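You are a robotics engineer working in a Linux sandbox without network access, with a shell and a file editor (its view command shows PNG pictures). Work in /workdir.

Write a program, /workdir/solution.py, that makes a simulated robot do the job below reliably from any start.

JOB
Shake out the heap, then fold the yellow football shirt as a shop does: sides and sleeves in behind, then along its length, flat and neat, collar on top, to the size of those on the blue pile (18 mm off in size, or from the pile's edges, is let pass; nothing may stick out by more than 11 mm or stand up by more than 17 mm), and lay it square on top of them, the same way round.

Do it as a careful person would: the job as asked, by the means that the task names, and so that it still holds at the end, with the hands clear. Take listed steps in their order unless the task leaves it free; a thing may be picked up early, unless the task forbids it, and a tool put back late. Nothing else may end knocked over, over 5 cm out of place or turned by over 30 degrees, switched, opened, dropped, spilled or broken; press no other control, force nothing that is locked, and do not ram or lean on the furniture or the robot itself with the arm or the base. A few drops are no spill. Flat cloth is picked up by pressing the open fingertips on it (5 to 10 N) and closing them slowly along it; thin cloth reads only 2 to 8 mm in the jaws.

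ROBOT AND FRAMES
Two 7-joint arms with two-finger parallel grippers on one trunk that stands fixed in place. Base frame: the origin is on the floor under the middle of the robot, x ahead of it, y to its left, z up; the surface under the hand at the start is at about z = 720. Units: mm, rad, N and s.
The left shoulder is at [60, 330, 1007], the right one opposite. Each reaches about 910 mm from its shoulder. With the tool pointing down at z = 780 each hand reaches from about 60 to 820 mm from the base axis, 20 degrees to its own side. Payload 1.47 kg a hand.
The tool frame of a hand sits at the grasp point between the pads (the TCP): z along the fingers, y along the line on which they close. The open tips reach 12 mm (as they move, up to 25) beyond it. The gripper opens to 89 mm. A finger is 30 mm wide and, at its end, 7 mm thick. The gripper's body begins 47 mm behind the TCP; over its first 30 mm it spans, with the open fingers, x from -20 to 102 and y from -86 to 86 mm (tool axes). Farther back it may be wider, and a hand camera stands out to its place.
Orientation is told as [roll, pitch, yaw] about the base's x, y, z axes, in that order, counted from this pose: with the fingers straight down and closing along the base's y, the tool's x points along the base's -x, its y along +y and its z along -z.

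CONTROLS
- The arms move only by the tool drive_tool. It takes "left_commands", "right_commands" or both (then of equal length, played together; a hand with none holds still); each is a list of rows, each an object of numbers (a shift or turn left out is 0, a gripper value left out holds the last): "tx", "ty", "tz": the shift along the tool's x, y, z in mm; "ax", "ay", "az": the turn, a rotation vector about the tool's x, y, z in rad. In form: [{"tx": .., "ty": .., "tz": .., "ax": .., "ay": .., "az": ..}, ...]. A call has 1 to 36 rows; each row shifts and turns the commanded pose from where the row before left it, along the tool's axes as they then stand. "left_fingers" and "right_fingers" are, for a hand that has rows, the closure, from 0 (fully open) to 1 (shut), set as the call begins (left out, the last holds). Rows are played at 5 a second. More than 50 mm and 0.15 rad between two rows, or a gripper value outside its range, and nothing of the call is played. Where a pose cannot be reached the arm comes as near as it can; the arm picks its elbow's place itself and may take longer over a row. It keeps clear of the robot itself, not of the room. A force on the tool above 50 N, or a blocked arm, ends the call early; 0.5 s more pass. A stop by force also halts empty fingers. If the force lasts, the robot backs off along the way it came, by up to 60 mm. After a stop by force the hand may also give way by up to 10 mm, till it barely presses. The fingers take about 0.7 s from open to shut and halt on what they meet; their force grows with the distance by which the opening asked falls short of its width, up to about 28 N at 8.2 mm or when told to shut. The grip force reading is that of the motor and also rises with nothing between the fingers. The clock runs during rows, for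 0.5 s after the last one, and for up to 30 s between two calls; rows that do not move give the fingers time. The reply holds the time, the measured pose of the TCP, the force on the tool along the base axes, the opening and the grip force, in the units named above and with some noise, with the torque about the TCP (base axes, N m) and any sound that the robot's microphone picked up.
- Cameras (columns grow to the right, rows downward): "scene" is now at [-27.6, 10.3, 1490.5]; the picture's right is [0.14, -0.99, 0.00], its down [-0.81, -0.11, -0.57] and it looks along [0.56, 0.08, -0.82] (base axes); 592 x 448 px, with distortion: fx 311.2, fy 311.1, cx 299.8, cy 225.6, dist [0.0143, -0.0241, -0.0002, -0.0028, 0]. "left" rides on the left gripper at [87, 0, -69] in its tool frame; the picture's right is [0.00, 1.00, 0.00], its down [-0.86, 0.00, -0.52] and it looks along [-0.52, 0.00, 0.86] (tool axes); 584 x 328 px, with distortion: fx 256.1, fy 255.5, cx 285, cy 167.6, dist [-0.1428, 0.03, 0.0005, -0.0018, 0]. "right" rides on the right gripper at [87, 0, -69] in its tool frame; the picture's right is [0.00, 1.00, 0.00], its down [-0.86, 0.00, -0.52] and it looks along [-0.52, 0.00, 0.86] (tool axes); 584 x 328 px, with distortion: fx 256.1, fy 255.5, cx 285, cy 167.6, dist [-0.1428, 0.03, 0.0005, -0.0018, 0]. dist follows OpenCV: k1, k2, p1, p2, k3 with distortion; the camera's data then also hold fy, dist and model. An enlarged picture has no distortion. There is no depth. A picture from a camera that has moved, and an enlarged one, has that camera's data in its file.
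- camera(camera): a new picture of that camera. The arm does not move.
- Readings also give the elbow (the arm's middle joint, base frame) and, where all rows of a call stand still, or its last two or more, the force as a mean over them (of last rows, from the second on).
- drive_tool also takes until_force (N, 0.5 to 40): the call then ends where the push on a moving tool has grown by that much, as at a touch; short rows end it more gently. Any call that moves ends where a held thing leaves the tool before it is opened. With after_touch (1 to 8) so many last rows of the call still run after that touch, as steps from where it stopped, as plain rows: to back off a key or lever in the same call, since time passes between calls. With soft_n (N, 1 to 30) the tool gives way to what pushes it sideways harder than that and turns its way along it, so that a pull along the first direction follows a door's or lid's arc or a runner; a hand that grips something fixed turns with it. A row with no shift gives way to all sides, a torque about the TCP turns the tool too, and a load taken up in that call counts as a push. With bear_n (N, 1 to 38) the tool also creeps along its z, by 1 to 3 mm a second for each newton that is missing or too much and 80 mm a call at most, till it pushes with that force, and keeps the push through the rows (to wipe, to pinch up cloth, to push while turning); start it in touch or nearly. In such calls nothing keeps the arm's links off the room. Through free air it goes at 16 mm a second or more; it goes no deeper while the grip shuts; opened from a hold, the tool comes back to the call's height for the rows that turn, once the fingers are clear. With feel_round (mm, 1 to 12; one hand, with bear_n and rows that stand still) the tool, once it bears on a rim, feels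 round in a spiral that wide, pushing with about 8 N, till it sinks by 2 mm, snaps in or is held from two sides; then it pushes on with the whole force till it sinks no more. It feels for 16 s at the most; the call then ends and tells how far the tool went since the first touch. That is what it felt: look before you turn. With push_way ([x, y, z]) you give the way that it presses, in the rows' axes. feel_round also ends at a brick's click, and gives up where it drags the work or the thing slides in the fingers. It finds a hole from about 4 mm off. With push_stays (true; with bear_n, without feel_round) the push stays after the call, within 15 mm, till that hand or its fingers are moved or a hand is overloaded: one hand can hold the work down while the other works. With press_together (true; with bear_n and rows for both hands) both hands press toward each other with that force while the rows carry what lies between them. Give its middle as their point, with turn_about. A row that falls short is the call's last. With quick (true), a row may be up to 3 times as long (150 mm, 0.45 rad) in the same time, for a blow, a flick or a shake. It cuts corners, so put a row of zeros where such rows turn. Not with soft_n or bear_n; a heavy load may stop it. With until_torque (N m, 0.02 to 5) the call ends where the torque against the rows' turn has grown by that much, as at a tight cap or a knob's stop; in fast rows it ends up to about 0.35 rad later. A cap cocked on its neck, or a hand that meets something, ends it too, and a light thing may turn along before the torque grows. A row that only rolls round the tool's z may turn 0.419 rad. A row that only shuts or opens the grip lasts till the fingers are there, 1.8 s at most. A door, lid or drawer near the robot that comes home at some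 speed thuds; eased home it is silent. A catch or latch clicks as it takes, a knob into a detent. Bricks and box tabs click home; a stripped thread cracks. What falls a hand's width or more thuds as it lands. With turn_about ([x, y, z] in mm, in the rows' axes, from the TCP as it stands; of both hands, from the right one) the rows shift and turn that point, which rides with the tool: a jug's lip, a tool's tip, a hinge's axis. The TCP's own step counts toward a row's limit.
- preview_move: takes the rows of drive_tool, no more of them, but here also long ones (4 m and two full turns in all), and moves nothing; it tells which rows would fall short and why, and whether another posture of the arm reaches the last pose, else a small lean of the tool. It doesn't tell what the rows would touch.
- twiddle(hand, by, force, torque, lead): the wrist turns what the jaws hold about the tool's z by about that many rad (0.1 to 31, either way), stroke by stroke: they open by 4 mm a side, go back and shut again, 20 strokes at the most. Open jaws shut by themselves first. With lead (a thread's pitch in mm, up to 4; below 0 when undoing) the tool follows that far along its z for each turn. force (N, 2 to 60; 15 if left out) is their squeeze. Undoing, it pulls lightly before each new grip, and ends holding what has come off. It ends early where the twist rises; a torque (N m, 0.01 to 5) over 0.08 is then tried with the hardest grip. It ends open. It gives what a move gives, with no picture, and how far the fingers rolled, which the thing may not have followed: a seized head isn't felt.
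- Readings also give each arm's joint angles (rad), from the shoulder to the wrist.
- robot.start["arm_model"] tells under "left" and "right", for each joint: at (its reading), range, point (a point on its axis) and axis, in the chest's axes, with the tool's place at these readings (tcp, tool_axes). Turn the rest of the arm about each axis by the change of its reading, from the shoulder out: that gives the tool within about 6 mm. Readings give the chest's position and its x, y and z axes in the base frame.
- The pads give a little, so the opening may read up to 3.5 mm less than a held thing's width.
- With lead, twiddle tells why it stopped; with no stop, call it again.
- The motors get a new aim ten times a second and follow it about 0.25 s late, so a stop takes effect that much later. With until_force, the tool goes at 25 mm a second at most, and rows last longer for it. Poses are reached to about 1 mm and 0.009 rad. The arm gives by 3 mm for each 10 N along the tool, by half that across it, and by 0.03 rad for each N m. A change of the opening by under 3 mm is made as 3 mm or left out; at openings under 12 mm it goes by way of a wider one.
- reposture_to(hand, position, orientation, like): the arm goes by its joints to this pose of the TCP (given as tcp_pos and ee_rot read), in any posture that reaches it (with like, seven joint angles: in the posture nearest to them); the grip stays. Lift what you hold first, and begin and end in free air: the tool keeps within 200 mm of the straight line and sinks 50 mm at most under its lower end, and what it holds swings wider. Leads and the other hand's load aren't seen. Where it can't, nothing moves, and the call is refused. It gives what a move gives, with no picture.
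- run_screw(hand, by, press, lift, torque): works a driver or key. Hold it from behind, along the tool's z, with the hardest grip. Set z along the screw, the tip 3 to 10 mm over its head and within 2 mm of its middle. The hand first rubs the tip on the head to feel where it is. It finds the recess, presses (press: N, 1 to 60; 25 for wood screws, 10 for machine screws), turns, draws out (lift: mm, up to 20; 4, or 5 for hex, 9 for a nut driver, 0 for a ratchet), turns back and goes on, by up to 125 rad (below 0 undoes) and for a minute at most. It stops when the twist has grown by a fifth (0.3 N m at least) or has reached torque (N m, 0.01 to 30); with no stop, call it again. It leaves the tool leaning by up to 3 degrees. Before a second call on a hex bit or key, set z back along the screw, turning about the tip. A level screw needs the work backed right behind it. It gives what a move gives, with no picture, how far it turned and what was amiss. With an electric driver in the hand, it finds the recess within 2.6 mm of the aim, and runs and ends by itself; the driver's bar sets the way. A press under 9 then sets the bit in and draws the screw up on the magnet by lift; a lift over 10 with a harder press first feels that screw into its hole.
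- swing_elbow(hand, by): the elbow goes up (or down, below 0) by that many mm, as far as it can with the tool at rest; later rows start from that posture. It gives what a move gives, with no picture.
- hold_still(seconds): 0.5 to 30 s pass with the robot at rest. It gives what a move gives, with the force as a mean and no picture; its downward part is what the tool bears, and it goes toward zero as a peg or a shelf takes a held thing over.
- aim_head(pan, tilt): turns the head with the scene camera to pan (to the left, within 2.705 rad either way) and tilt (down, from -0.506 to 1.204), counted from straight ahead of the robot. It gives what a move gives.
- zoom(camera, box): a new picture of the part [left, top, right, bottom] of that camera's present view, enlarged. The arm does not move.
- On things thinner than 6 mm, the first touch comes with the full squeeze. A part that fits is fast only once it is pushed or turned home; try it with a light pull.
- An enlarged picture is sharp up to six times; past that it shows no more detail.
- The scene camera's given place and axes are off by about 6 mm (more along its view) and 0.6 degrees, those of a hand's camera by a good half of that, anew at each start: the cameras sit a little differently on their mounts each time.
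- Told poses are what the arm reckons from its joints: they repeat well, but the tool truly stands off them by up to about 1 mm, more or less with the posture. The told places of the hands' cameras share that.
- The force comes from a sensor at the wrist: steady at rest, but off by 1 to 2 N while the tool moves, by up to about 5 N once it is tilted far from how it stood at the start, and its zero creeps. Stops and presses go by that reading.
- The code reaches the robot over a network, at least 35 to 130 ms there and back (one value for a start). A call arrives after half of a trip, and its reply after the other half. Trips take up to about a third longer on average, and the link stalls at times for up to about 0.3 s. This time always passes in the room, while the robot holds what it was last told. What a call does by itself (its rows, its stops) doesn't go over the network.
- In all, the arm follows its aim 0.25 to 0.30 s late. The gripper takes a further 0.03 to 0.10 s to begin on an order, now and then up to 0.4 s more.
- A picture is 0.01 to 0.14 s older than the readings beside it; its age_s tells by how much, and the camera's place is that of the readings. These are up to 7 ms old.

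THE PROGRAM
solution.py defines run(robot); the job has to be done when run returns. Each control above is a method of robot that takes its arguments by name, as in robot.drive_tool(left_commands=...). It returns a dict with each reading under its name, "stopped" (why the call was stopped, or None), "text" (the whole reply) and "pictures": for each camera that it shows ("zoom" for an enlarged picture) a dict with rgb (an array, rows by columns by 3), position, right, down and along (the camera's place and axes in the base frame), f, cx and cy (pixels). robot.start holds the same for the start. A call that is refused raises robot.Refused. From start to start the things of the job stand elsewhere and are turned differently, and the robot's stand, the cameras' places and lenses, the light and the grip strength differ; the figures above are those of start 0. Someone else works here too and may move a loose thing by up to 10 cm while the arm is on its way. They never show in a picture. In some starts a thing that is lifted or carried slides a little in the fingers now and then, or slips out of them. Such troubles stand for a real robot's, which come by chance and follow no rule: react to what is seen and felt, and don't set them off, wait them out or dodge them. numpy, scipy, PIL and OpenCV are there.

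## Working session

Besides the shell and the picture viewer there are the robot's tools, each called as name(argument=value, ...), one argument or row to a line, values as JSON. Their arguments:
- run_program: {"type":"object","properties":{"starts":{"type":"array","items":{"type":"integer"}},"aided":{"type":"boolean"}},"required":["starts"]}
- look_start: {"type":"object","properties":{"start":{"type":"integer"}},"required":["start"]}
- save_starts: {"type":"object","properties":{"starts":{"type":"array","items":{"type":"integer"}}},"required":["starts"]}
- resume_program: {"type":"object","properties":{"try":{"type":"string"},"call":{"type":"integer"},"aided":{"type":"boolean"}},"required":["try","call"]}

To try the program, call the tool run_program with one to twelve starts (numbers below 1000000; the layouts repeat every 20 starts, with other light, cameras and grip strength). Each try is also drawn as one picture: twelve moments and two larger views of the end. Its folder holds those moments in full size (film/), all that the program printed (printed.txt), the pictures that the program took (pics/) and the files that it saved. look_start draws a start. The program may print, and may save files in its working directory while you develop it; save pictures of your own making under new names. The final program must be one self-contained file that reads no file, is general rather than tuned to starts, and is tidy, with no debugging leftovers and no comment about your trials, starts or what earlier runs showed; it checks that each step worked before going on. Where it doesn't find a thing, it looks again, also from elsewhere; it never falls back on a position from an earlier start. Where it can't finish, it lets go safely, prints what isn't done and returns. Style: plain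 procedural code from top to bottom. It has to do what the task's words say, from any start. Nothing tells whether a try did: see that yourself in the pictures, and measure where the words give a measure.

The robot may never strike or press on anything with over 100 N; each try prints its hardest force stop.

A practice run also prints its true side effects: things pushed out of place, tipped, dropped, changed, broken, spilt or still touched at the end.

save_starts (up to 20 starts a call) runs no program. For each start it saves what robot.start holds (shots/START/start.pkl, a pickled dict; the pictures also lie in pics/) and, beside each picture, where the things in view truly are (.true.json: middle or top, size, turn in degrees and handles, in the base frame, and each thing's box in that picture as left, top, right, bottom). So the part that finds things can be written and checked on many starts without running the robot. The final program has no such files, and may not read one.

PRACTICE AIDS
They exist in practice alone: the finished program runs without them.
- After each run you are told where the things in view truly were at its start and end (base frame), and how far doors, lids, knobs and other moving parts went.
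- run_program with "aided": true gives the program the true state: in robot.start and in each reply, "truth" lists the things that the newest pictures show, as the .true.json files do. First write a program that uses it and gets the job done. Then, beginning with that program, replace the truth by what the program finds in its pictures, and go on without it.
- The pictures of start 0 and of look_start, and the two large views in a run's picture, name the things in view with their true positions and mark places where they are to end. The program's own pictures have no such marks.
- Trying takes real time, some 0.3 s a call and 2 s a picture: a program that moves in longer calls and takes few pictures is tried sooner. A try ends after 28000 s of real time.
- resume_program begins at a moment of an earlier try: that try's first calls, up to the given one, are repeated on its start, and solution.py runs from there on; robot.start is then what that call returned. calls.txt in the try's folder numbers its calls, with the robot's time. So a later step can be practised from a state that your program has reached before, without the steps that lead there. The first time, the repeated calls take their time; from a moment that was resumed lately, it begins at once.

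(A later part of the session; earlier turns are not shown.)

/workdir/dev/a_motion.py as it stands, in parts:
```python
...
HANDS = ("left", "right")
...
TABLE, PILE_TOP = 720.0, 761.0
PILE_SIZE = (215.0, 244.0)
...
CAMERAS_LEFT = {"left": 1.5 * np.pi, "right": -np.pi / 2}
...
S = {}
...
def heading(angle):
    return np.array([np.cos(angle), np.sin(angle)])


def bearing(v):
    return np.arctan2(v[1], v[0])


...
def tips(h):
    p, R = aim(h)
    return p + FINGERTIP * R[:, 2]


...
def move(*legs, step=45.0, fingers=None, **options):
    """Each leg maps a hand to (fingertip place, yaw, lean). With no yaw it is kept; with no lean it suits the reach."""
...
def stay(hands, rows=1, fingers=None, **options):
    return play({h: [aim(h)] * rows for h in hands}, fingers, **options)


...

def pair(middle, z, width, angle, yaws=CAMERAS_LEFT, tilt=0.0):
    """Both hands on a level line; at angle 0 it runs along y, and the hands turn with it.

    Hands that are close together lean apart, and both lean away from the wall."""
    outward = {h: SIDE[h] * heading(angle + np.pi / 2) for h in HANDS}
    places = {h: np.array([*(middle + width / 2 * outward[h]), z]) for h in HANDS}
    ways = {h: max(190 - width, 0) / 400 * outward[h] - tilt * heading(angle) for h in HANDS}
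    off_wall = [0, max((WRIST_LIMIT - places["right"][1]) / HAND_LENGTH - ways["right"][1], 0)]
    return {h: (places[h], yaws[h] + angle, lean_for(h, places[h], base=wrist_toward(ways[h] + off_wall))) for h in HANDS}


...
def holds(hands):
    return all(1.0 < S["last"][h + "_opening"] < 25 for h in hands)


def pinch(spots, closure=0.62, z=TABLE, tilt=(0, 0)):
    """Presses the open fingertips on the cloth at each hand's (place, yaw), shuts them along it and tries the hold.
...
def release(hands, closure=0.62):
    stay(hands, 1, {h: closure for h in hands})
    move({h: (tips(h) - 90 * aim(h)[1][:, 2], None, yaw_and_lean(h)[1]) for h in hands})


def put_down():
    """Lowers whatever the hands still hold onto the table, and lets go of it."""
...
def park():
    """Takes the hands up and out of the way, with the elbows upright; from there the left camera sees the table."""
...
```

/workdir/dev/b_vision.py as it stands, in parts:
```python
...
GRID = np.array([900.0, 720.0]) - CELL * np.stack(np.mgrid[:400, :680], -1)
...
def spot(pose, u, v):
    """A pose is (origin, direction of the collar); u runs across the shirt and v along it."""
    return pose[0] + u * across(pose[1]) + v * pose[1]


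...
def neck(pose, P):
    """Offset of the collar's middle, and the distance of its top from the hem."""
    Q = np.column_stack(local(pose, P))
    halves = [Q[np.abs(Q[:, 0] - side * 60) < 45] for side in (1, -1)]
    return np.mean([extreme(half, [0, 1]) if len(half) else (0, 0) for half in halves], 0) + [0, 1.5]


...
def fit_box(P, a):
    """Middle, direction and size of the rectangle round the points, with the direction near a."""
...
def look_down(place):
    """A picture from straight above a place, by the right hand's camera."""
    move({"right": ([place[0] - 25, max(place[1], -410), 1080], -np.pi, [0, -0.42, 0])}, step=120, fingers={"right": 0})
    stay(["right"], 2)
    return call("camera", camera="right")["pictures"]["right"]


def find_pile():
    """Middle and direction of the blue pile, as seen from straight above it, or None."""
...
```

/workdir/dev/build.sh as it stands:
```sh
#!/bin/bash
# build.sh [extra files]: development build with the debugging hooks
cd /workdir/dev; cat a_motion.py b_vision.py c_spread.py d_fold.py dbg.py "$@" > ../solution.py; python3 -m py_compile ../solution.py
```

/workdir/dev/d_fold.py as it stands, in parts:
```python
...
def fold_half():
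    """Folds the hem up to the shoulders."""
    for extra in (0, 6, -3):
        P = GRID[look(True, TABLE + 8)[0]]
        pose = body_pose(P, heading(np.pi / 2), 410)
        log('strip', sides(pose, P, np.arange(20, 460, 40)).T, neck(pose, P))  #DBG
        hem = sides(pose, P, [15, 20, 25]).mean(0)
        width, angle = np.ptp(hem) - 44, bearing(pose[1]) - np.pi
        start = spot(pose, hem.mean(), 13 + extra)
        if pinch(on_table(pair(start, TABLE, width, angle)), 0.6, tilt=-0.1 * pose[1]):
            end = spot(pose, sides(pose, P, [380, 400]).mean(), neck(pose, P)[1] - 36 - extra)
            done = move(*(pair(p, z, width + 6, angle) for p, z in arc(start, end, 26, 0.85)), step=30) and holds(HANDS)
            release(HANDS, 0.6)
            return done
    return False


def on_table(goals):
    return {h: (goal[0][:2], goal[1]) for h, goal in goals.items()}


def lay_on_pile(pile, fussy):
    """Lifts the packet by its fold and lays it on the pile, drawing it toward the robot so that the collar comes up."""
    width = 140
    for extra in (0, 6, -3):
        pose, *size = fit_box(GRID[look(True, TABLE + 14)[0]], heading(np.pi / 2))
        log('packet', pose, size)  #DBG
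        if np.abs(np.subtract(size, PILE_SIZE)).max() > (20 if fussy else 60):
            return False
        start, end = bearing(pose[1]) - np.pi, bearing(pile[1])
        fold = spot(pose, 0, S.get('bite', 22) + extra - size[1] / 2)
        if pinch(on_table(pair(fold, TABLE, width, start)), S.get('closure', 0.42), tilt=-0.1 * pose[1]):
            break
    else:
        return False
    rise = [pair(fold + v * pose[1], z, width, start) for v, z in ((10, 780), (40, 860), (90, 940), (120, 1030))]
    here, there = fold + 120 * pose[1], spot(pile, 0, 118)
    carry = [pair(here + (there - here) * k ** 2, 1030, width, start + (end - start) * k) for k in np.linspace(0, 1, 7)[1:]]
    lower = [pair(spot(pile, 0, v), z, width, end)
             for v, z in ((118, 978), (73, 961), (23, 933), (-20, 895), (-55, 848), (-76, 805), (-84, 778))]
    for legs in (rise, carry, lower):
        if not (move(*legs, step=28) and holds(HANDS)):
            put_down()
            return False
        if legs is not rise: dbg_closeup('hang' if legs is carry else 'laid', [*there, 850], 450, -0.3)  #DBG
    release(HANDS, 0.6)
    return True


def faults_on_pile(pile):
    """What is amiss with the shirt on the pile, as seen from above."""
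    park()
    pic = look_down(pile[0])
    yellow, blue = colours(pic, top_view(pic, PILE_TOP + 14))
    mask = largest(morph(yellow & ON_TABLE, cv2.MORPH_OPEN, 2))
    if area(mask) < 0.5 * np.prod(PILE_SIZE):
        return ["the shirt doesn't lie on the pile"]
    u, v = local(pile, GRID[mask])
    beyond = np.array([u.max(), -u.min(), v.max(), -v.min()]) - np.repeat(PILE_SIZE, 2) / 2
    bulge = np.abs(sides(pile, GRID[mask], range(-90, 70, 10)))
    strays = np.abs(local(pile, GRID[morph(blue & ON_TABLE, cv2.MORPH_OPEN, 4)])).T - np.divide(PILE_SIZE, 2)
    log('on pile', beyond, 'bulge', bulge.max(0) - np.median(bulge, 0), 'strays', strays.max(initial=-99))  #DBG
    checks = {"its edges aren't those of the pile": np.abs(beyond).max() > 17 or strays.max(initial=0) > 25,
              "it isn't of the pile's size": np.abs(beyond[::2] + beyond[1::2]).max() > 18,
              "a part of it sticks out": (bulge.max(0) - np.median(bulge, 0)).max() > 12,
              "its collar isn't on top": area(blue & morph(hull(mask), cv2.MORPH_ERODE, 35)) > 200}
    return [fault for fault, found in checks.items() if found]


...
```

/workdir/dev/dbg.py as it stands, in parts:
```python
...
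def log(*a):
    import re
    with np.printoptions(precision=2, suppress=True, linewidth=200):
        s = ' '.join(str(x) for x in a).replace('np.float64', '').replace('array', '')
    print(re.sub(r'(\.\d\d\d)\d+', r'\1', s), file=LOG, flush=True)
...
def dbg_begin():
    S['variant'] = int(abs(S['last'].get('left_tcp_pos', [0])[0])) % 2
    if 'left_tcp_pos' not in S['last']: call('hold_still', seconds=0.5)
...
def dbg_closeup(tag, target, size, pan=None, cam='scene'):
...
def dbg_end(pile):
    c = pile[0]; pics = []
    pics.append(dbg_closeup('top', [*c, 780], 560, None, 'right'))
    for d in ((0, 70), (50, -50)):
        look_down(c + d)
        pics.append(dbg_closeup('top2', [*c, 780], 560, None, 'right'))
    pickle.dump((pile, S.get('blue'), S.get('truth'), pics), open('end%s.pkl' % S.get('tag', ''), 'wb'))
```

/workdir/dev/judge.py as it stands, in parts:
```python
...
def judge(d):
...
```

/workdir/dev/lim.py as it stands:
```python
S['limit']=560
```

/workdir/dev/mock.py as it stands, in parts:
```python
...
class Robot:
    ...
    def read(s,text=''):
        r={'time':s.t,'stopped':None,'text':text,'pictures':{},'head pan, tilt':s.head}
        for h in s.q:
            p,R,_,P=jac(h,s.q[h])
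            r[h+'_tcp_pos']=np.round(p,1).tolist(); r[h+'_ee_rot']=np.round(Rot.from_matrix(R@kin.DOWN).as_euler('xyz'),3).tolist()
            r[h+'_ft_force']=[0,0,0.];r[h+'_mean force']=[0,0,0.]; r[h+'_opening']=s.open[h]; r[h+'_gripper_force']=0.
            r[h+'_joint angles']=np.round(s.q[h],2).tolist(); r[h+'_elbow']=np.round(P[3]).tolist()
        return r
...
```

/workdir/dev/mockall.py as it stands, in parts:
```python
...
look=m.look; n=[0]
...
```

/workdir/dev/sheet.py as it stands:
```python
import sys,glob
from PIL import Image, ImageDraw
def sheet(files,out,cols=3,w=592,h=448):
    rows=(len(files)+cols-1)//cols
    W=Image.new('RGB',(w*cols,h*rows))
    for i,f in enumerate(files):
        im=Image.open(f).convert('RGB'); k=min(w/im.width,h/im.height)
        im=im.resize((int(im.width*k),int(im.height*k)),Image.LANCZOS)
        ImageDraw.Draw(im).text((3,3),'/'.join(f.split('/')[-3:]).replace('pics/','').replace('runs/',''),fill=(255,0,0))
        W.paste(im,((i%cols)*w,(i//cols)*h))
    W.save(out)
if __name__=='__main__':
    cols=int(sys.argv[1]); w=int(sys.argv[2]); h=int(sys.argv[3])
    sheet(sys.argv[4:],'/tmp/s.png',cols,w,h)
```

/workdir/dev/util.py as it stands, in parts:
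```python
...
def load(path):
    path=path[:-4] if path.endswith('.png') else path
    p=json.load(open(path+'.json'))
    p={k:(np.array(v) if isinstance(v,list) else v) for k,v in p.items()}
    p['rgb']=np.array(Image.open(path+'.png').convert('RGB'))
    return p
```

```bash
cd /workdir; ls; ls runs 2>/dev/null | tail -20; ls -d */042* ; ls */042*/ | head -40; cat dev/judge.py; cat dev/show.sh
```

```text
__pycache__
dev
pics
runs
shots
solution.py
start0
037_start0
038_start0
039_start0
040_start1
040_start13
040_start14
040_start17
040_start3
040_start4
040_start5
040_start9
041_start13
041_start14
041_start15
041_start17
041_start3
041_start5
041_start6
041_start9
042_start0
runs/042_start0
c_end.png
c_hang.png
c_laid.png
c_top.png
c_top2.png
calls.txt
end.pkl
film
film.png
k01.npz
k02.npz
log.txt
m01.png
m02.png
pics
printed.txt
solution.py
v01.png
v02.png
"""Height map and footprint of the packet on the pile, from the pictures in end.pkl."""
import sys, glob, pickle
exec(open('/workdir/dev/a_motion.py').read()); exec(open('/workdir/dev/b_vision.py').read())
from PIL import Image
def judge(d):
    pile, blue, truth, pics = pickle.load(open(d + '/end.pkl', 'rb'))
    if blue is not None:
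        yaw = np.radians(blue['yaw']); a = heading((yaw + np.pi / 2 + np.pi / 2) % np.pi - np.pi / 2)
        tp = (np.array(blue['centre'][:2]), a)
    else: tp = pile
    V, U = np.meshgrid(np.arange(170, -170, -1.0), np.arange(-160, 160, 1.0), indexing='ij')
    XY = pile[0] + U[..., None] * across(pile[1]) + V[..., None] * pile[1]
    zs = np.arange(745, 836, 1.5); score = []; views = []
    def yellow(v): return (v[..., 2] < 0.26 * (v[..., 0] + v[..., 1])) & (v[..., 0] > 12)
    for z in zs:
        ims = [sample(p, np.dstack([XY, np.full(U.shape, z)])) for p in pics]
        hp = []
        for im in ims:
            g = np.log(im[..., :2].sum(-1) + 8); g = g - cv2.GaussianBlur(g, (0, 0), 3.0)
            hp.append(g / np.sqrt(cv2.GaussianBlur(g * g, (0, 0), 4) + 1e-6))
        score.append(cv2.GaussianBlur(sum(hp[i] * hp[j] for i in range(len(hp)) for j in range(i)), (0, 0), 5))
        views.append(ims)
    k = np.argmax(score, 0); H = ndimage.median_filter(zs[k], 7)
    # footprint: what is yellow in every view at some height between the pile's top and the packet's
    foot = np.zeros(U.shape, bool)
    for z, ims in zip(zs, views):
        if 765 <= z <= 782: foot |= np.all([yellow(im) | (im.sum(-1) == 0) for im in ims], 0) & yellow(ims[0])
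    foot = largest(ndimage.binary_opening(foot, iterations=2))
    inner = ndimage.binary_erosion(foot, iterations=9)
    if inner.sum() < 5000: print(d, 'no packet'); return np.zeros((340, 640, 3), np.uint8)
    core = ndimage.binary_erosion(foot, iterations=14)
    idx = ndimage.distance_transform_edt(~core, return_distances=False, return_indices=True)
    He = np.maximum(cv2.GaussianBlur(H[tuple(idx)], (0, 0), 6) - 10, 763)
    ims = [sample(p, np.dstack([XY, He])) for p in pics]
    foot = largest(ndimage.binary_opening(np.all([yellow(im) | (im.sum(-1) == 0) for im in ims], 0) & yellow(ims[0]), iterations=2))
    inner = ndimage.binary_erosion(foot, iterations=7)
    u, v = U[foot], V[foot]
    med = np.median(H[inner]); top = np.percentile(H[inner], 99.7)
    L = np.array([(U[i][foot[i]].min(), U[i][foot[i]].max()) for i in range(len(U)) if foot[i].any() and abs(V[i, 0]) < 90])
    E = np.array([(V[:, j][foot[:, j]].min(), V[:, j][foot[:, j]].max()) for j in range(U.shape[1]) if foot[:, j].any() and abs(U[0, j]) < 85])
    (c, a), w, l = fit_box(np.column_stack([v, -u]), heading(0))
    off = local(tp, pile[0]); 
    text = ['%s  %.0f x %.0f  turn %.1f' % (d.split('/')[-1], np.ptp(u) + 1, np.ptp(v) + 1, np.degrees(bearing(a))),
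            'L %+.0f R %+.0f near %+.0f far %+.0f' % (-u.min() - 107.5, u.max() - 107.5, -v.min() - 122, v.max() - 122),
            'out L %.0f R %.0f n %.0f  z med %.0f top %.0f%s' % (np.median(L[:, 0]) - u.min(), u.max() - np.median(L[:, 1]), np.median(E[:, 0]) - v.min(), med, top, ' true %.0f' % truth['top_z'] if truth else ''),
            'pile est off u %.0f v %.0f %.1f' % (*off, np.degrees(bearing(pile[1]) - bearing(tp[1])))]
    print(' | '.join(text))
    im = ims[0]; im = np.clip(im * 200 / np.percentile(im[..., 0], 90), 0, 255).astype(np.uint8).copy()
    hm = cv2.applyColorMap(np.clip((H - 765) * 5, 0, 255).astype(np.uint8), cv2.COLORMAP_JET)[..., ::-1].copy(); hm[~foot] = 0
    for q in (im, hm): cv2.rectangle(q, (160 - 107, 170 - 122), (160 + 107, 170 + 122), (255, 255, 255) if q is hm else (0, 0, 255), 1)
    out = np.hstack([im, hm])
    cv2.putText(out, text[0], (3, 14), 0, 0.5, (255, 0, 0), 1); cv2.putText(out, text[1], (325, 14), 0, 0.5, (255, 255, 255), 1); cv2.putText(out, text[2], (325, 334), 0, 0.42, (255, 255, 255), 1)
    return out
outs = [judge(d) for a in sys.argv[1:] for d in sorted(glob.glob('/workdir/runs/' + a + '*')) if glob.glob(d + '/end.pkl')]
while len(outs) % 3 and len(outs) > 3: outs.append(outs[0] * 0)
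Image.fromarray(np.vstack([np.hstack(outs[i:i + 3]) for i in range(0, len(outs), 3)])).save('/tmp/s.png')
#!/bin/bash
for r in "$@"; do for R in /workdir/runs/$r*; do echo "== $R"; grep -hE "^[^ ]|^ \[|TEXT|STOP${T:+|truth}" $R/log.txt | uniq | cut -c1-${W:-200}; tail -n 3 $R/printed.txt; done; done
```

```bash
cd /workdir/dev; python3 sheet.py 3 600 450 ../runs/042_start0/c_{hang,laid,end}.png ../runs/038_start0/c_{hang,laid,end}.png 2>&1 | tail -3; ls ../runs/038_start0; cp /tmp/s.png /tmp/s1.png; python3 judge.py 038 042 040_start17
```

```text
    fp = builtins.open(filename, "rb")
FileNotFoundError: [Errno 2] No such file or directory: '../runs/038_start0/c_laid.png'
c_end.png
c_hang.png
c_hang0.png
c_top.png
c_top2.png
calls.txt
end.pkl
film
film.png
k01.npz
k02.npz
k03.npz
k04.npz
log.txt
m01.png
m02.png
m03.png
m04.png
pics
printed.txt
solution.py
v01.png
v02.png
v03.png
v04.png
038_start0  225 x 261  turn -3.5 | L +6 R +2 near +12 far +4 | out L 5 R 5 n 5  z med 792 top 806 true 805 | pile est off u 0 v 0 -0.0
042_start0  223 x 261  turn 0.7 | L +6 R +0 near +1 far +15 | out L 1 R 4 n 9  z med 790 top 811 true 810 | pile est off u -3 v -0 -0.9
040_start17  208 x 251  turn 2.1 | L -0 R -8 near +23 far -17 | out L 3 R 2 n 4  z med 786 top 802 true 804 | pile est off u -4 v -0 1.6
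```

View /tmp/s1.png

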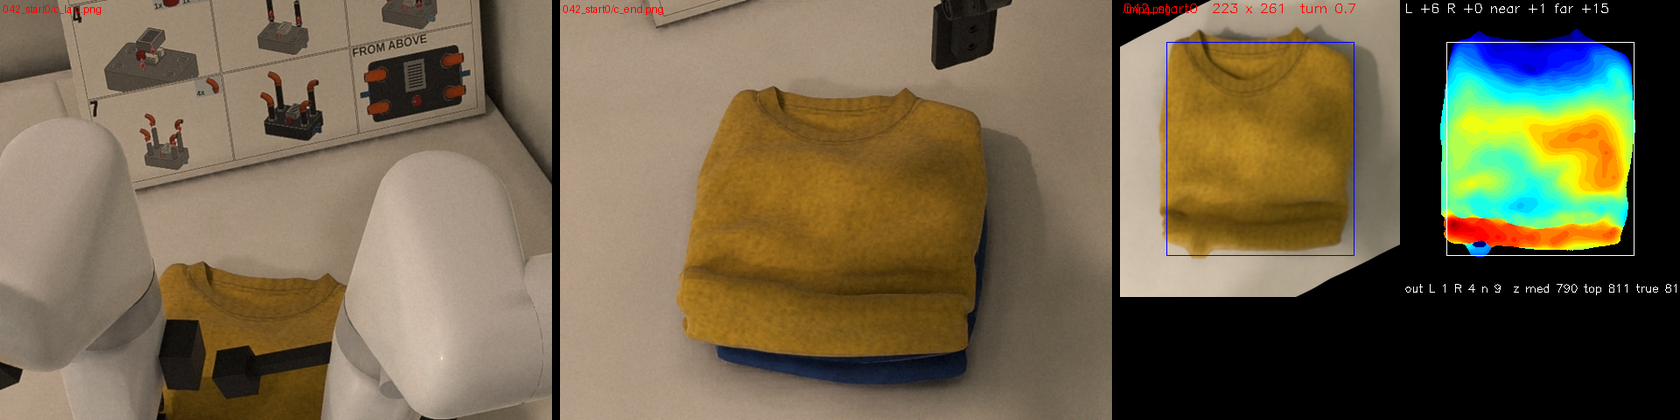

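View /tmp/s.png

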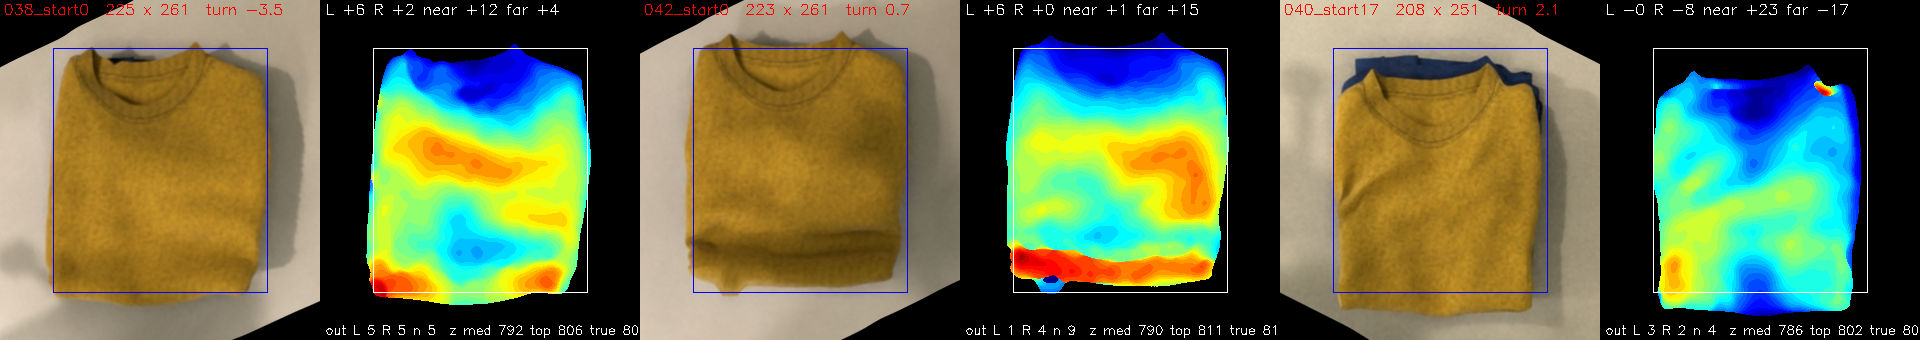

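```bash
cd /workdir/dev; cat > e43.py <<'EOF'
def measure(pile, tag):
    S['tag'] = tag
    park(); look_down(pile[0]); dbg_end(pile)
def run(robot):
    S.update(robot=robot, last=robot.start, aim={})
    dbg_begin()
    park(); pile = find_pile()
    S['bite'], S['closure'] = 13, 0.6
    lay_on_pile(pile, True)
    measure(pile, 'a')
    end = bearing(pile[1])
    # pat
    for v, w in ((-100, 140), (-80, 140), (-10, 140)):
        move(pair(spot(pile, 0, v), 860, w, end), step=110, fingers={h: 1 for h in HANDS})
        move(pair(spot(pile, 0, v), 790, w, end))
        stay(HANDS, 4, bear_n=8)
        log('pat', [tips(h) for h in HANDS])
        move(pair(spot(pile, 0, v), 860, w, end))
    measure(pile, 'b')
    move(pair(spot(pile, 0, -30), 860, 130, end), step=110, fingers={h: 1 for h in HANDS})
    move(*(pair(spot(pile, 0, v), z, 130, end) for v, z in ((-30, 800), (-50, 786), (-130, 786), (-140, 860))), step=15)
    measure(pile, 'c')
EOF
./build.sh e43.py
python3 - <<'EOF'
import re
s=open('/workdir/dev/judge.py').read()
s=s.replace("def judge(d):\n    pile, blue, truth, pics = pickle.load(open(d + '/end.pkl', 'rb'))","def judge(f):\n    d = f.replace('/end', '').replace('.pkl', '')\n    pile, blue, truth, pics = pickle.load(open(f, 'rb'))")
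s=s.replace("outs = [judge(d) for a in sys.argv[1:] for d in sorted(glob.glob('/workdir/runs/' + a + '*')) if glob.glob(d + '/end.pkl')]","outs = [judge(f) for a in sys.argv[1:] for f in sorted(glob.glob('/workdir/runs/' + a + '*/end*.pkl'))]")
open('/workdir/dev/judge.py','w').write(s)
EOF
```

```text
(no output)
```

resume_program(
  try="038_start0",
  call=128,
  aided=true,
)

```text
start 0: the program ran to its end; ended at 353 s after 93 calls; force stops 0; side effects: none; picture: runs/043_start0/film.png
truly, at the start (base frame, mm): yellow football shirt middle [451.0, 50.0, 755.0], its own corners (two of the hem, then the upper outer ends) [[532.0, 45.0, 722.0], [456.0, 27.0, 721.0], [434.0, 148.0, 721.0], [512.0, -23.0, 723.0]], the middle of its top edge [360.0, 103.0, 721.0], 17% lying open; folded blue shirt middle [477.0, -218.0, 751.0], turned -115.0 degrees; folded blue shirt middle [471.0, -220.0, 730.0], turned -118.0 degrees
truly, at the end (base frame, mm): yellow football shirt middle [464.0, -210.0, 773.0], its own corners (two of the hem, then the upper outer ends) [[594.0, -155.0, 758.0], [489.0, -332.0, 772.0], [497.0, -239.0, 769.0], [497.0, -244.0, 781.0]], the middle of its top edge [573.0, -273.0, 763.0], 33% lying open; folded blue shirt middle [477.0, -218.0, 751.0], turned -115.0 degrees; folded blue shirt middle [471.0, -220.0, 730.0], turned -118.0 degrees
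```

```bash
cd /workdir/dev; python3 judge.py 043; ./show.sh 043 | cut -c1-220
```

```text
043_start0a  243 x 253  turn 2.1 | L +20 R +8 near -8 far +16 | out L 7 R 7 n 3  z med 790 top 800 true 799 | pile est off u -3 v -1 -0.9
043_start0b  243 x 257  turn 1.6 | L +20 R +6 near -3 far +15 | out L 8 R 7 n 6  z med 788 top 799 true 796 | pile est off u -3 v -1 -0.9
043_start0c  249 x 269  turn -4.6 | L +12 R +22 near +16 far +8 | out L 3 R 4 n 10  z med 788 top 799 true 797 | pile est off u -3 v -1 -0.9
== /workdir/runs/043_start0
pile (([ 478.4, -216.2]), ([ 0.89, -0.45])) [(212.084), (230.867)]
pile (([ 477.57, -214.88]), ([ 0.9 , -0.44])) [(210.816), (232.610)]
look 1 call 12 t 260.1
packet (([479.48, 356.22]), ([-0.05,  1.  ])) [(217.099), (240.743)]
shut [5.2, 6.4] [([556.16, 254.17, 729.12]), ([417.37, 250.77, 728.67])] [([0.09, 0.13, 0.  ]), ([ 0.11, -0.14,  0.  ])]
pat [([ 419.57, -111.01,  777.31]), ([ 357.1 , -233.6 ,  776.28])]
pat [([ 435.46, -118.22,  776.09]), ([ 374.53, -242.16,  776.01])]
pat [([ 498.39, -149.02,  775.  ]), ([ 439.73, -271.36,  776.41])]
```

View /tmp/s.png

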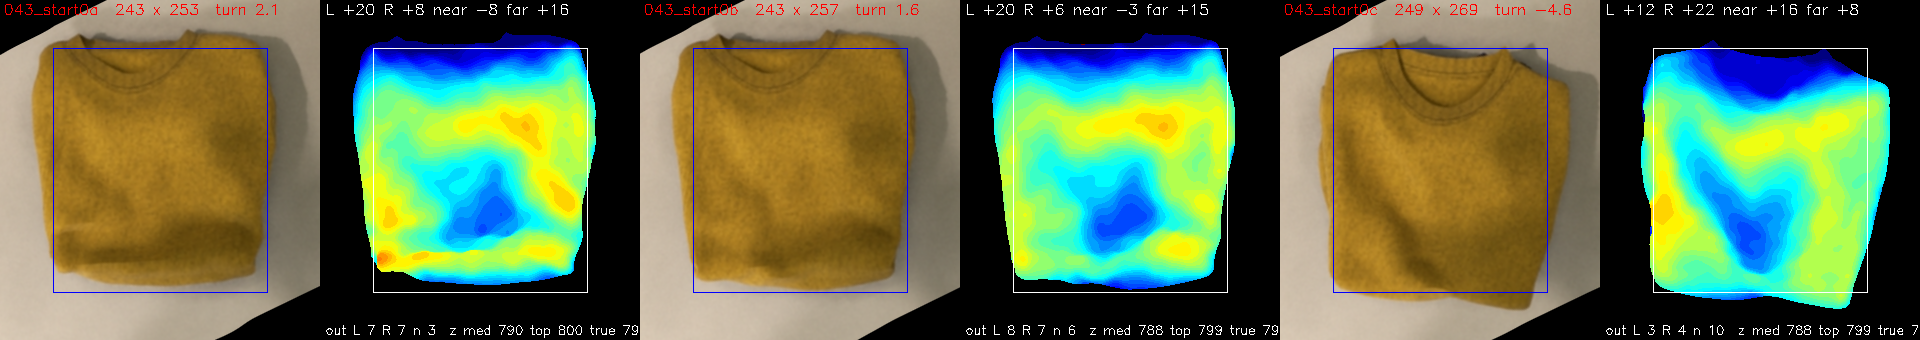

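```bash
cd /workdir/dev; ./show.sh 042 038 040_start17 | grep -E "==|packet|shut" | tail -32 | cut -c1-220; python3 sheet.py 3 600 450 ../runs/042_start0/c_{hang,laid}.png ../runs/042_start0/m01.png ../runs/043_start0/c_{hang,laid}.png ../runs/043_start0/film.png
```

```text
== /workdir/runs/042_start0
packet (([479.44, 356.38]), ([-0.05,  1.  ])) [(217.059), (240.554)]
shut [8.0, 7.6] [([554.23, 262.74, 727.34]), ([415.75, 258.15, 728.05])] [([0.09, 0.13, 0.  ]), ([ 0.11, -0.14,  0.  ])]
shut [4.3] [([ 489.15, -214.4 ,  769.1 ])] [([0., 0., 0.])]
== /workdir/runs/038_start0
shut [2.4, 2.8] [([741.18, 380.65, 721.2 ]), ([657.66,  38.62, 722.63])] [([0., 0., 0.]), ([0.1, 0. , 0. ])]
shut [1.5, 2.4] [([242.66, 349.28, 729.27]), ([339.  ,  31.33, 721.9 ])] [([-0.6 , -0.01, -0.  ]), ([0., 0., 0.])]
shut [5.6, 5.2] [([569.22,  28.77, 723.16]), ([422.01,  26.7 , 723.07])] [([0.1 , 0.11, 0.  ]), ([ 0.1, -0.1,  0. ])]
packet (([479.4 , 356.33]), ([-0.05,  1.  ])) 217.193 240.714
shut [8.4, 8.0] [([554.17, 262.14, 727.23]), ([415.08, 255.17, 727.91])] [([0.09, 0.13, 0.  ]), ([ 0.11, -0.14,  0.  ])]
== /workdir/runs/040_start17
shut [3.3] [([544.06, -21.26, 723.8 ])] [([0., 0., 0.])]
shut [6.3, 4.8] [([446.59, 563.96, 721.1 ]), ([456.1 , 158.55, 720.7 ])] [([0., 0., 0.]), ([0., 0., 0.])]
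shut [7.0, 6.3] [([689.66, 468.77, 719.9 ]), ([471.85, 149.49, 721.3 ])] [([0., 0., 0.]), ([0., 0., 0.])]
shut [5.5, 4.4] [([696.66, 446.61, 720.6 ]), ([449.68, 112.16, 719.8 ])] [([0., 0., 0.]), ([0., 0., 0.])]
shut [4.1, 2.2] [([684.45, 480.61, 721.5 ]), ([511.54, 108.82, 720.  ])] [([0., 0., 0.]), ([0., 0., 0.])]
shut [5.2, 3.7] [([728.95, 489.12, 720.7 ]), ([400.3 , 135.1 , 719.41])] [([0., 0., 0.]), ([ 0.01, -0.02,  0.  ])]
shut [4.1, 4.1] [([701.51, 501.71, 720.2 ]), ([688.57, -10.66, 717.8 ])] [([0., 0., 0.]), ([0., 0., 0.])]
shut [0.0, 6.3] [([609.07, 279.11, 721.6 ]), ([405.4 , 277.18, 723.9 ])] [([0., 0., 0.]), ([-0.  , -0.02, -0.  ])]
shut [3.0, 6.7] [([611.36, 279.  , 721.8 ]), ([410.78, 276.71, 724.11])] [([0., 0., 0.]), ([-0.  , -0.02, -0.  ])]
shut [2.2, 3.0] [([745.4 , 340.82, 720.9 ]), ([659.75,  -1.63, 720.  ])] [([0., 0., 0.]), ([0., 0., 0.])]
shut [1.5, 3.0] [([241.47, 351.46, 730.77]), ([335.91,   2.35, 720.4 ])] [([ 0.72, -0.01,  0.  ]), ([0., 0., 0.])]
shut [3.7, 3.3] [([562.29, -12.88, 723.11]), ([423.04, -11.92, 721.83])] [([0.1 , 0.13, 0.  ]), ([ 0.1 , -0.13,  0.  ])]
packet (([498., 337.]), ([0., 1.])) 205.0 239.000
shut [8.9, 8.5] [([566.74, 242.23, 727.45]), ([430.9 , 242.75, 726.76])] [([0.1 , 0.13, 0.  ]), ([ 0.1 , -0.15,  0.  ])]
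```

View /tmp/s.png

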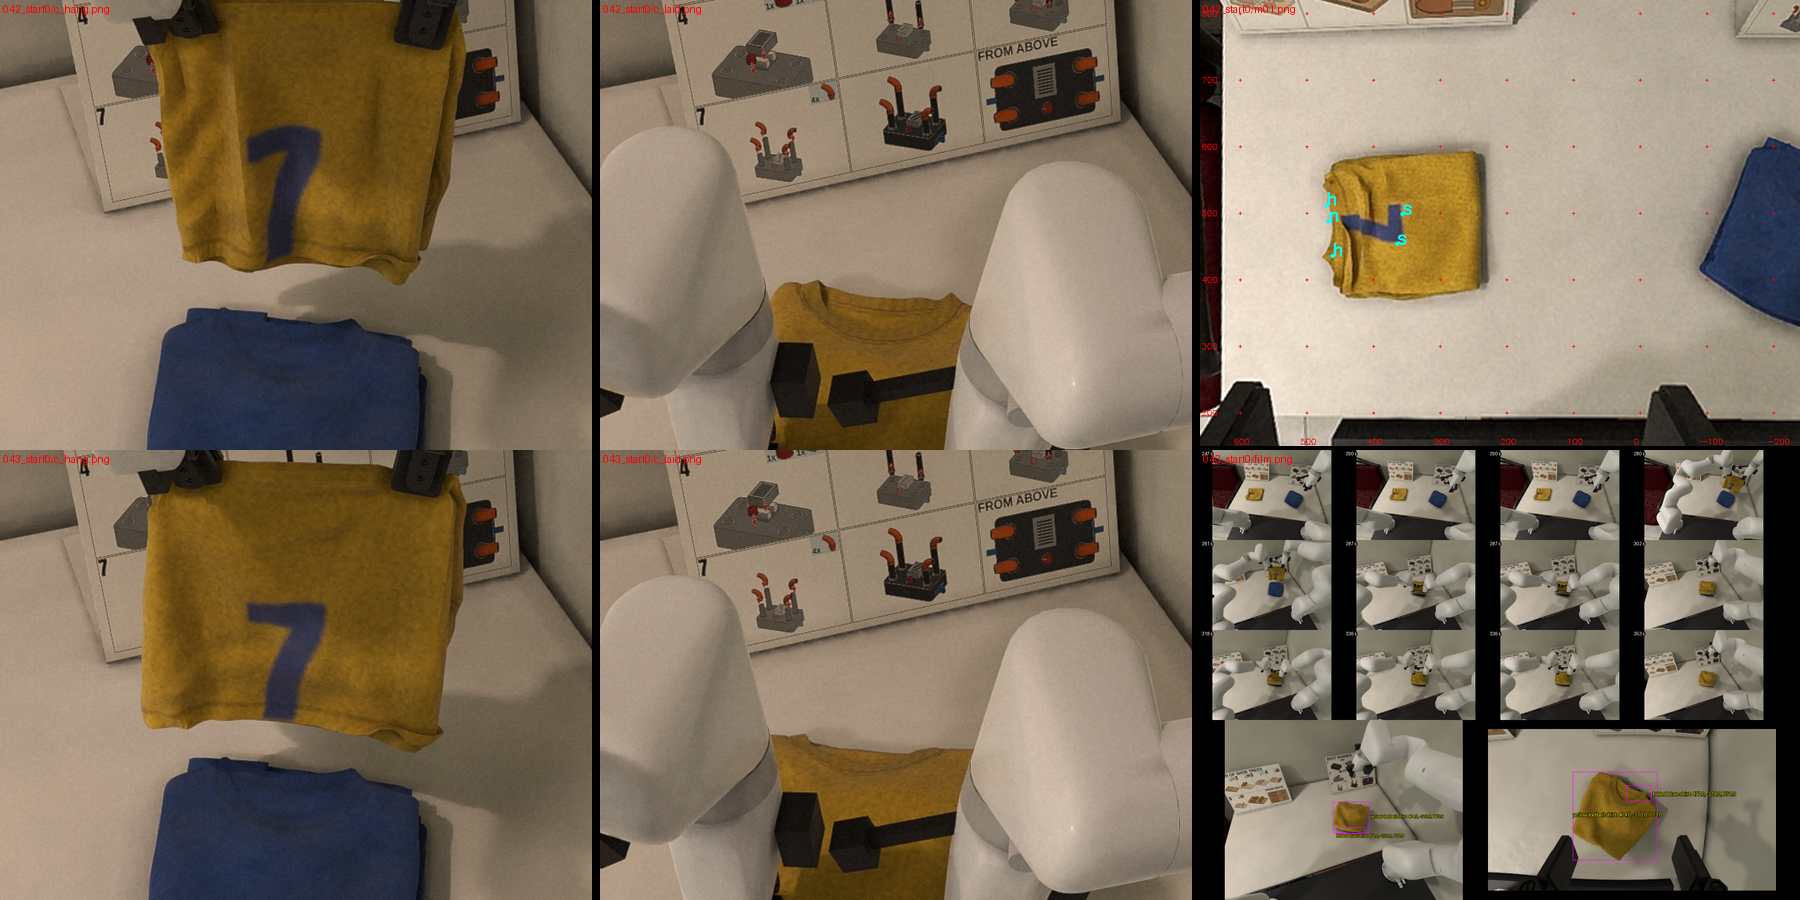

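```bash
cd /workdir/dev; python3 - <<'EOF'
s=open('d_fold.py').read()
s=s.replace("""    lower = [pair(spot(pile, 0, v), z, width, end)
             for v, z in ((118, 978), (73, 961), (23, 933), (-20, 895), (-55, 848), (-76, 805), (-84, 778))]""",
"""    lower = [pair(spot(pile, 0, v), z, width, end, tilt=S.get('tilt', 0) * k)
             for v, z, k in ((118, 978, 0), (73, 961, 0), (23, 933, 0), (-20, 895, 0.3), (-55, 848, 0.6), (-80, 805, 1), (S.get('endv', -84), S.get('endz', 778), 1))]""")
s=s.replace("""    release(HANDS, 0.6)
    return True


def faults""","""    S.get('release', lambda: release(HANDS, 0.6))()
    return True


def faults""")
open('d_fold.py','w').write(s)
EOF
cat > e44.py <<'EOF'
def measure(pile, tag):
    S['tag'] = tag
    look_down(pile[0]); dbg_end(pile)
def run(robot):
    S.update(robot=robot, last=robot.start, aim={})
    dbg_begin()
    park(); pile = find_pile()
    end = bearing(pile[1])
    def rel():
        move(pair(spot(pile, 0, -100), 780, 140, end), step=5, fingers={h: 0.7 for h in HANDS})
        move(pair(spot(pile, 0, -122), 786, 140, end), pair(spot(pile, 0, -135), 860, 140, end), step=15)
    S.update(release=rel, endv=-88, endz=780)
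    lay_on_pile(pile, True)
    park(); measure(pile, 'a')
    for v, w in ((-80, 150), (-100, 150), (-10, 140)):
        move(pair(spot(pile, 0, v), 860, w, end), step=110, fingers={h: 1 for h in HANDS})
        move(pair(spot(pile, 0, v), 785, w, end))
        stay(HANDS, 2, bear_n=8)
        log('pat', [tips(h) for h in HANDS])
        move(pair(spot(pile, 0, v), 860, w, end))
    park(); measure(pile, 'b')
EOF
./build.sh e44.py
```

```text
(no output)
```

resume_program(
  try="038_start0",
  call=128,
  aided=true,
)

```text
start 0: the program ran to its end; ended at 336 s after 74 calls; force stops 0; side effects: none; picture: runs/044_start0/film.png
truly, at the start (base frame, mm): yellow football shirt middle [451.0, 50.0, 755.0], its own corners (two of the hem, then the upper outer ends) [[532.0, 45.0, 722.0], [456.0, 27.0, 721.0], [434.0, 148.0, 721.0], [512.0, -23.0, 723.0]], the middle of its top edge [360.0, 103.0, 721.0], 17% lying open; folded blue shirt middle [477.0, -218.0, 751.0], turned -115.0 degrees; folded blue shirt middle [471.0, -220.0, 730.0], turned -118.0 degrees
truly, at the end (base frame, mm): yellow football shirt middle [452.0, -200.0, 774.0], its own corners (two of the hem, then the upper outer ends) [[553.0, -201.0, 769.0], [493.0, -289.0, 766.0], [477.0, -205.0, 773.0], [469.0, -238.0, 783.0]], the middle of its top edge [582.0, -246.0, 763.0], 31% lying open; folded blue shirt middle [477.0, -218.0, 751.0], turned -115.0 degrees; folded blue shirt middle [471.0, -220.0, 730.0], turned -118.0 degrees
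```

```bash
cd /workdir/dev; python3 judge.py 044; ./show.sh 044 | cut -c1-220
```

```text
044_start0a  223 x 273  turn 0.7 | L +6 R +0 near +23 far +5 | out L 1 R 6 n 5  z med 790 top 800 true 802 | pile est off u -3 v -0 -0.9
044_start0b  224 x 273  turn 0.0 | L +6 R +2 near +23 far +5 | out L 1 R 6 n 5  z med 790 top 800 true 797 | pile est off u -3 v -0 -0.9
== /workdir/runs/044_start0
pile (([ 478.4, -216.2]), ([ 0.89, -0.45])) [(212.084), (230.867)]
pile (([ 477.96, -215.09]), ([ 0.9 , -0.44])) [(210.837), (231.787)]
look 1 call 12 t 260.2
packet (([479.53, 355.32]), ([-0.05,  1.  ])) [(217.099), (238.745)]
shut [8.0, 8.0] [([554.78, 262.41, 727.44]), ([414.78, 258.14, 728.52])] [([0.09, 0.13, 0.  ]), ([ 0.11, -0.14,  0.  ])]
pat [([ 435.45, -113.11,  778.73]), ([ 372.87, -245.69,  777.84])]
pat [([ 420.36, -104.96,  778.53]), ([ 354.44, -239.54,  777.82])]
pat [([ 497.04, -149.47,  779.4 ]), ([ 438.97, -272.7 ,  779.09])]
```

View /tmp/s.png

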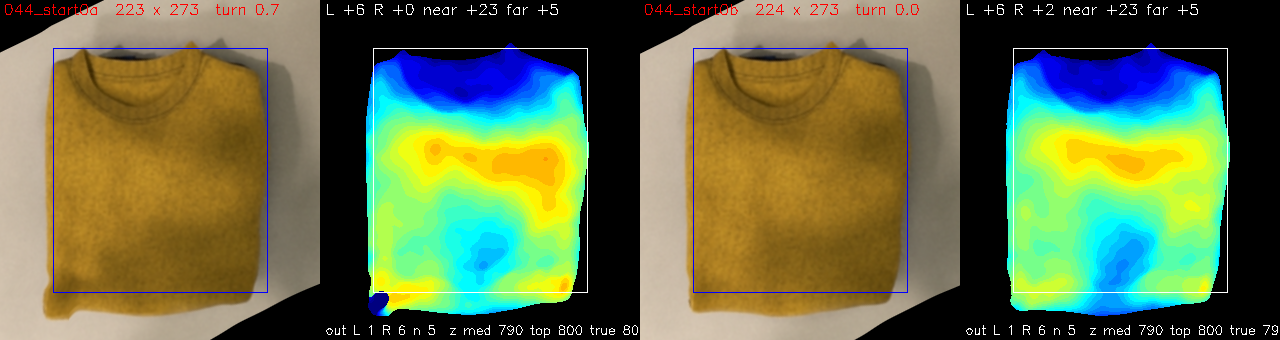

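```bash
cd /workdir/dev; python3 - <<'EOF'
s=open('d_fold.py').read()
a=s.index("def lay_on_pile"); b=s.index("def faults_on_pile")
s=s[:a]+'''def lay_on_pile(pile, fussy):
    """Lifts the packet by its fold and lays it on the pile, drawing it toward the robot so that the collar comes up."""
    width = 140
    for extra in (0, 6, -3):
        pose, *size = fit_box(GRID[look(True, TABLE + 14)[0]], heading(np.pi / 2))
        log('packet', pose, size)  #DBG
        if np.abs(np.subtract(size, PILE_SIZE)).max() > (20 if fussy else 60):
            return False
        start, end = bearing(pose[1]) - np.pi, bearing(pile[1])
        fold = spot(pose, 0, 22 + extra - size[1] / 2)
        if pinch(on_table(pair(fold, TABLE, width, start)), 0.42, tilt=-0.1 * pose[1]):
            break
    else:
        return False

    def over_pile(*points):
        return [pair(spot(pile, 0, v), PILE_TOP + height, width, end) for v, height in points]

    rise = [pair(fold + v * pose[1], z, width, start) for v, z in ((10, 780), (40, 860), (90, 940), (120, 1030))]
    here, there = fold + 120 * pose[1], spot(pile, 0, 132)
    carry = [pair(here + (there - here) * k ** 2, 1030, width, start + (end - start) * k) for k in np.linspace(0, 1, 7)[1:]]
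    lower = over_pile((132, 213), (87, 196), (37, 168), (-6, 131), (-40, 86), (-61, 44), (-68, 19))
    for legs in (rise, carry, lower):
        if not (move(*legs, step=28) and holds(HANDS)):
            put_down()
            return False
        if legs is carry: dbg_closeup('hang', [*there, 850], 450, -0.3)  #DBG
    # As the jaws open, the far fingers draw the pinched lip out flat.
    move(*over_pile((-80, 19)), step=5, fingers={h: 0.7 for h in HANDS})
    move(*over_pile((-102, 25), (-108, 85)), step=15)
    for v in (-98, 15):
        move(*over_pile((v, 85), (v, 80), (v, 27)), step=28, fingers={h: 1 for h in HANDS})
        stay(HANDS, 2, bear_n=8)
        move(*over_pile((v, 85)))
    return True


'''+s[b:]
s=s.replace("neck(pose, P)[1] - 36 - extra)","neck(pose, P)[1] + 6 - extra)")
s=s.replace('"""Folds the hem up to the shoulders."""','"""Folds the hem up to just beyond the collar; it comes back under the shoulders when the packet is turned over."""')
open('d_fold.py','w').write(s)
s=open('a_motion.py').read()
s=s.replace("def pair(middle, z, width, angle, yaws=CAMERAS_LEFT, tilt=0.0):","def pair(middle, z, width, angle, yaws=CAMERAS_LEFT):").replace(" - tilt * heading(angle) for h"," for h")
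open('a_motion.py','w').write(s)
EOF
grep -n "tilt" *_*.py | head; echo "S['limit']=720; S['once']=True" > lim.py; ./build.sh lim.py; cat mockall.py | head -40
```

```text
a_motion.py:144:            shift, turn, tilt = (np.linalg.norm(b - a) for a, b in zip(now[h], goal[h]))
a_motion.py:145:            rows = max(rows, int(np.ceil(max(shift / step, (turn + tilt) / (0.3 if quick else 0.13)) - 1e-6)))
a_motion.py:183:def pinch(spots, closure=0.62, z=TABLE, tilt=(0, 0)):
a_motion.py:186:    A tilt moves the wrists that way, so that the finger on that side stands lower."""
a_motion.py:191:        poses[h] = split(Rot.from_rotvec(wrist_toward(tilt)).as_matrix() @ tool(yaw, lean), yaw)
d_fold.py:43:        if pinch(on_table(pair(start, TABLE, width, angle)), 0.6, tilt=-0.1 * pose[1]):
d_fold.py:65:        if pinch(on_table(pair(fold, TABLE, width, start)), 0.42, tilt=-0.1 * pose[1]):
import sys; sys.path.insert(0,'/workdir/dev')
import mock, numpy as np, os, importlib.util
from PIL import Image
R='/workdir/runs/'
tex=[np.array(Image.open(f).convert('RGB')) for f in [R+'006_start0/v01_heap.png',R+'006_start0/v02_lay1.png',R+'006_start0/v03_lay2.png',R+'006_start0/v04_fling.png',R+'020_start0/v01_laid.png',R+'020_start0/v02_flat.png',R+'023_start0/v01_far.png',R+'023_start0/v02_near.png','/tmp/half.png']]
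os.system('rm -rf /tmp/mock; mkdir -p /tmp/mock'); os.chdir('/tmp/mock')
spec=importlib.util.spec_from_file_location('sol','/workdir/solution.py'); m=importlib.util.module_from_spec(spec); spec.loader.exec_module(m)
r=mock.Robot(0,tex)
look=m.look; n=[0]
def look2(*a,**k):
    n[0]+=1; r.tex=[tex[min(n[0]-1,len(tex)-1)]]; return look(*a,**k)
m.look=look2
st=m.stretch; m.stretch=lambda mid,z,w,y,l: min(st(mid,z,w,y,l),555 if l>500 else 375)
m.run(r); print('done',r.n,r.t)
```

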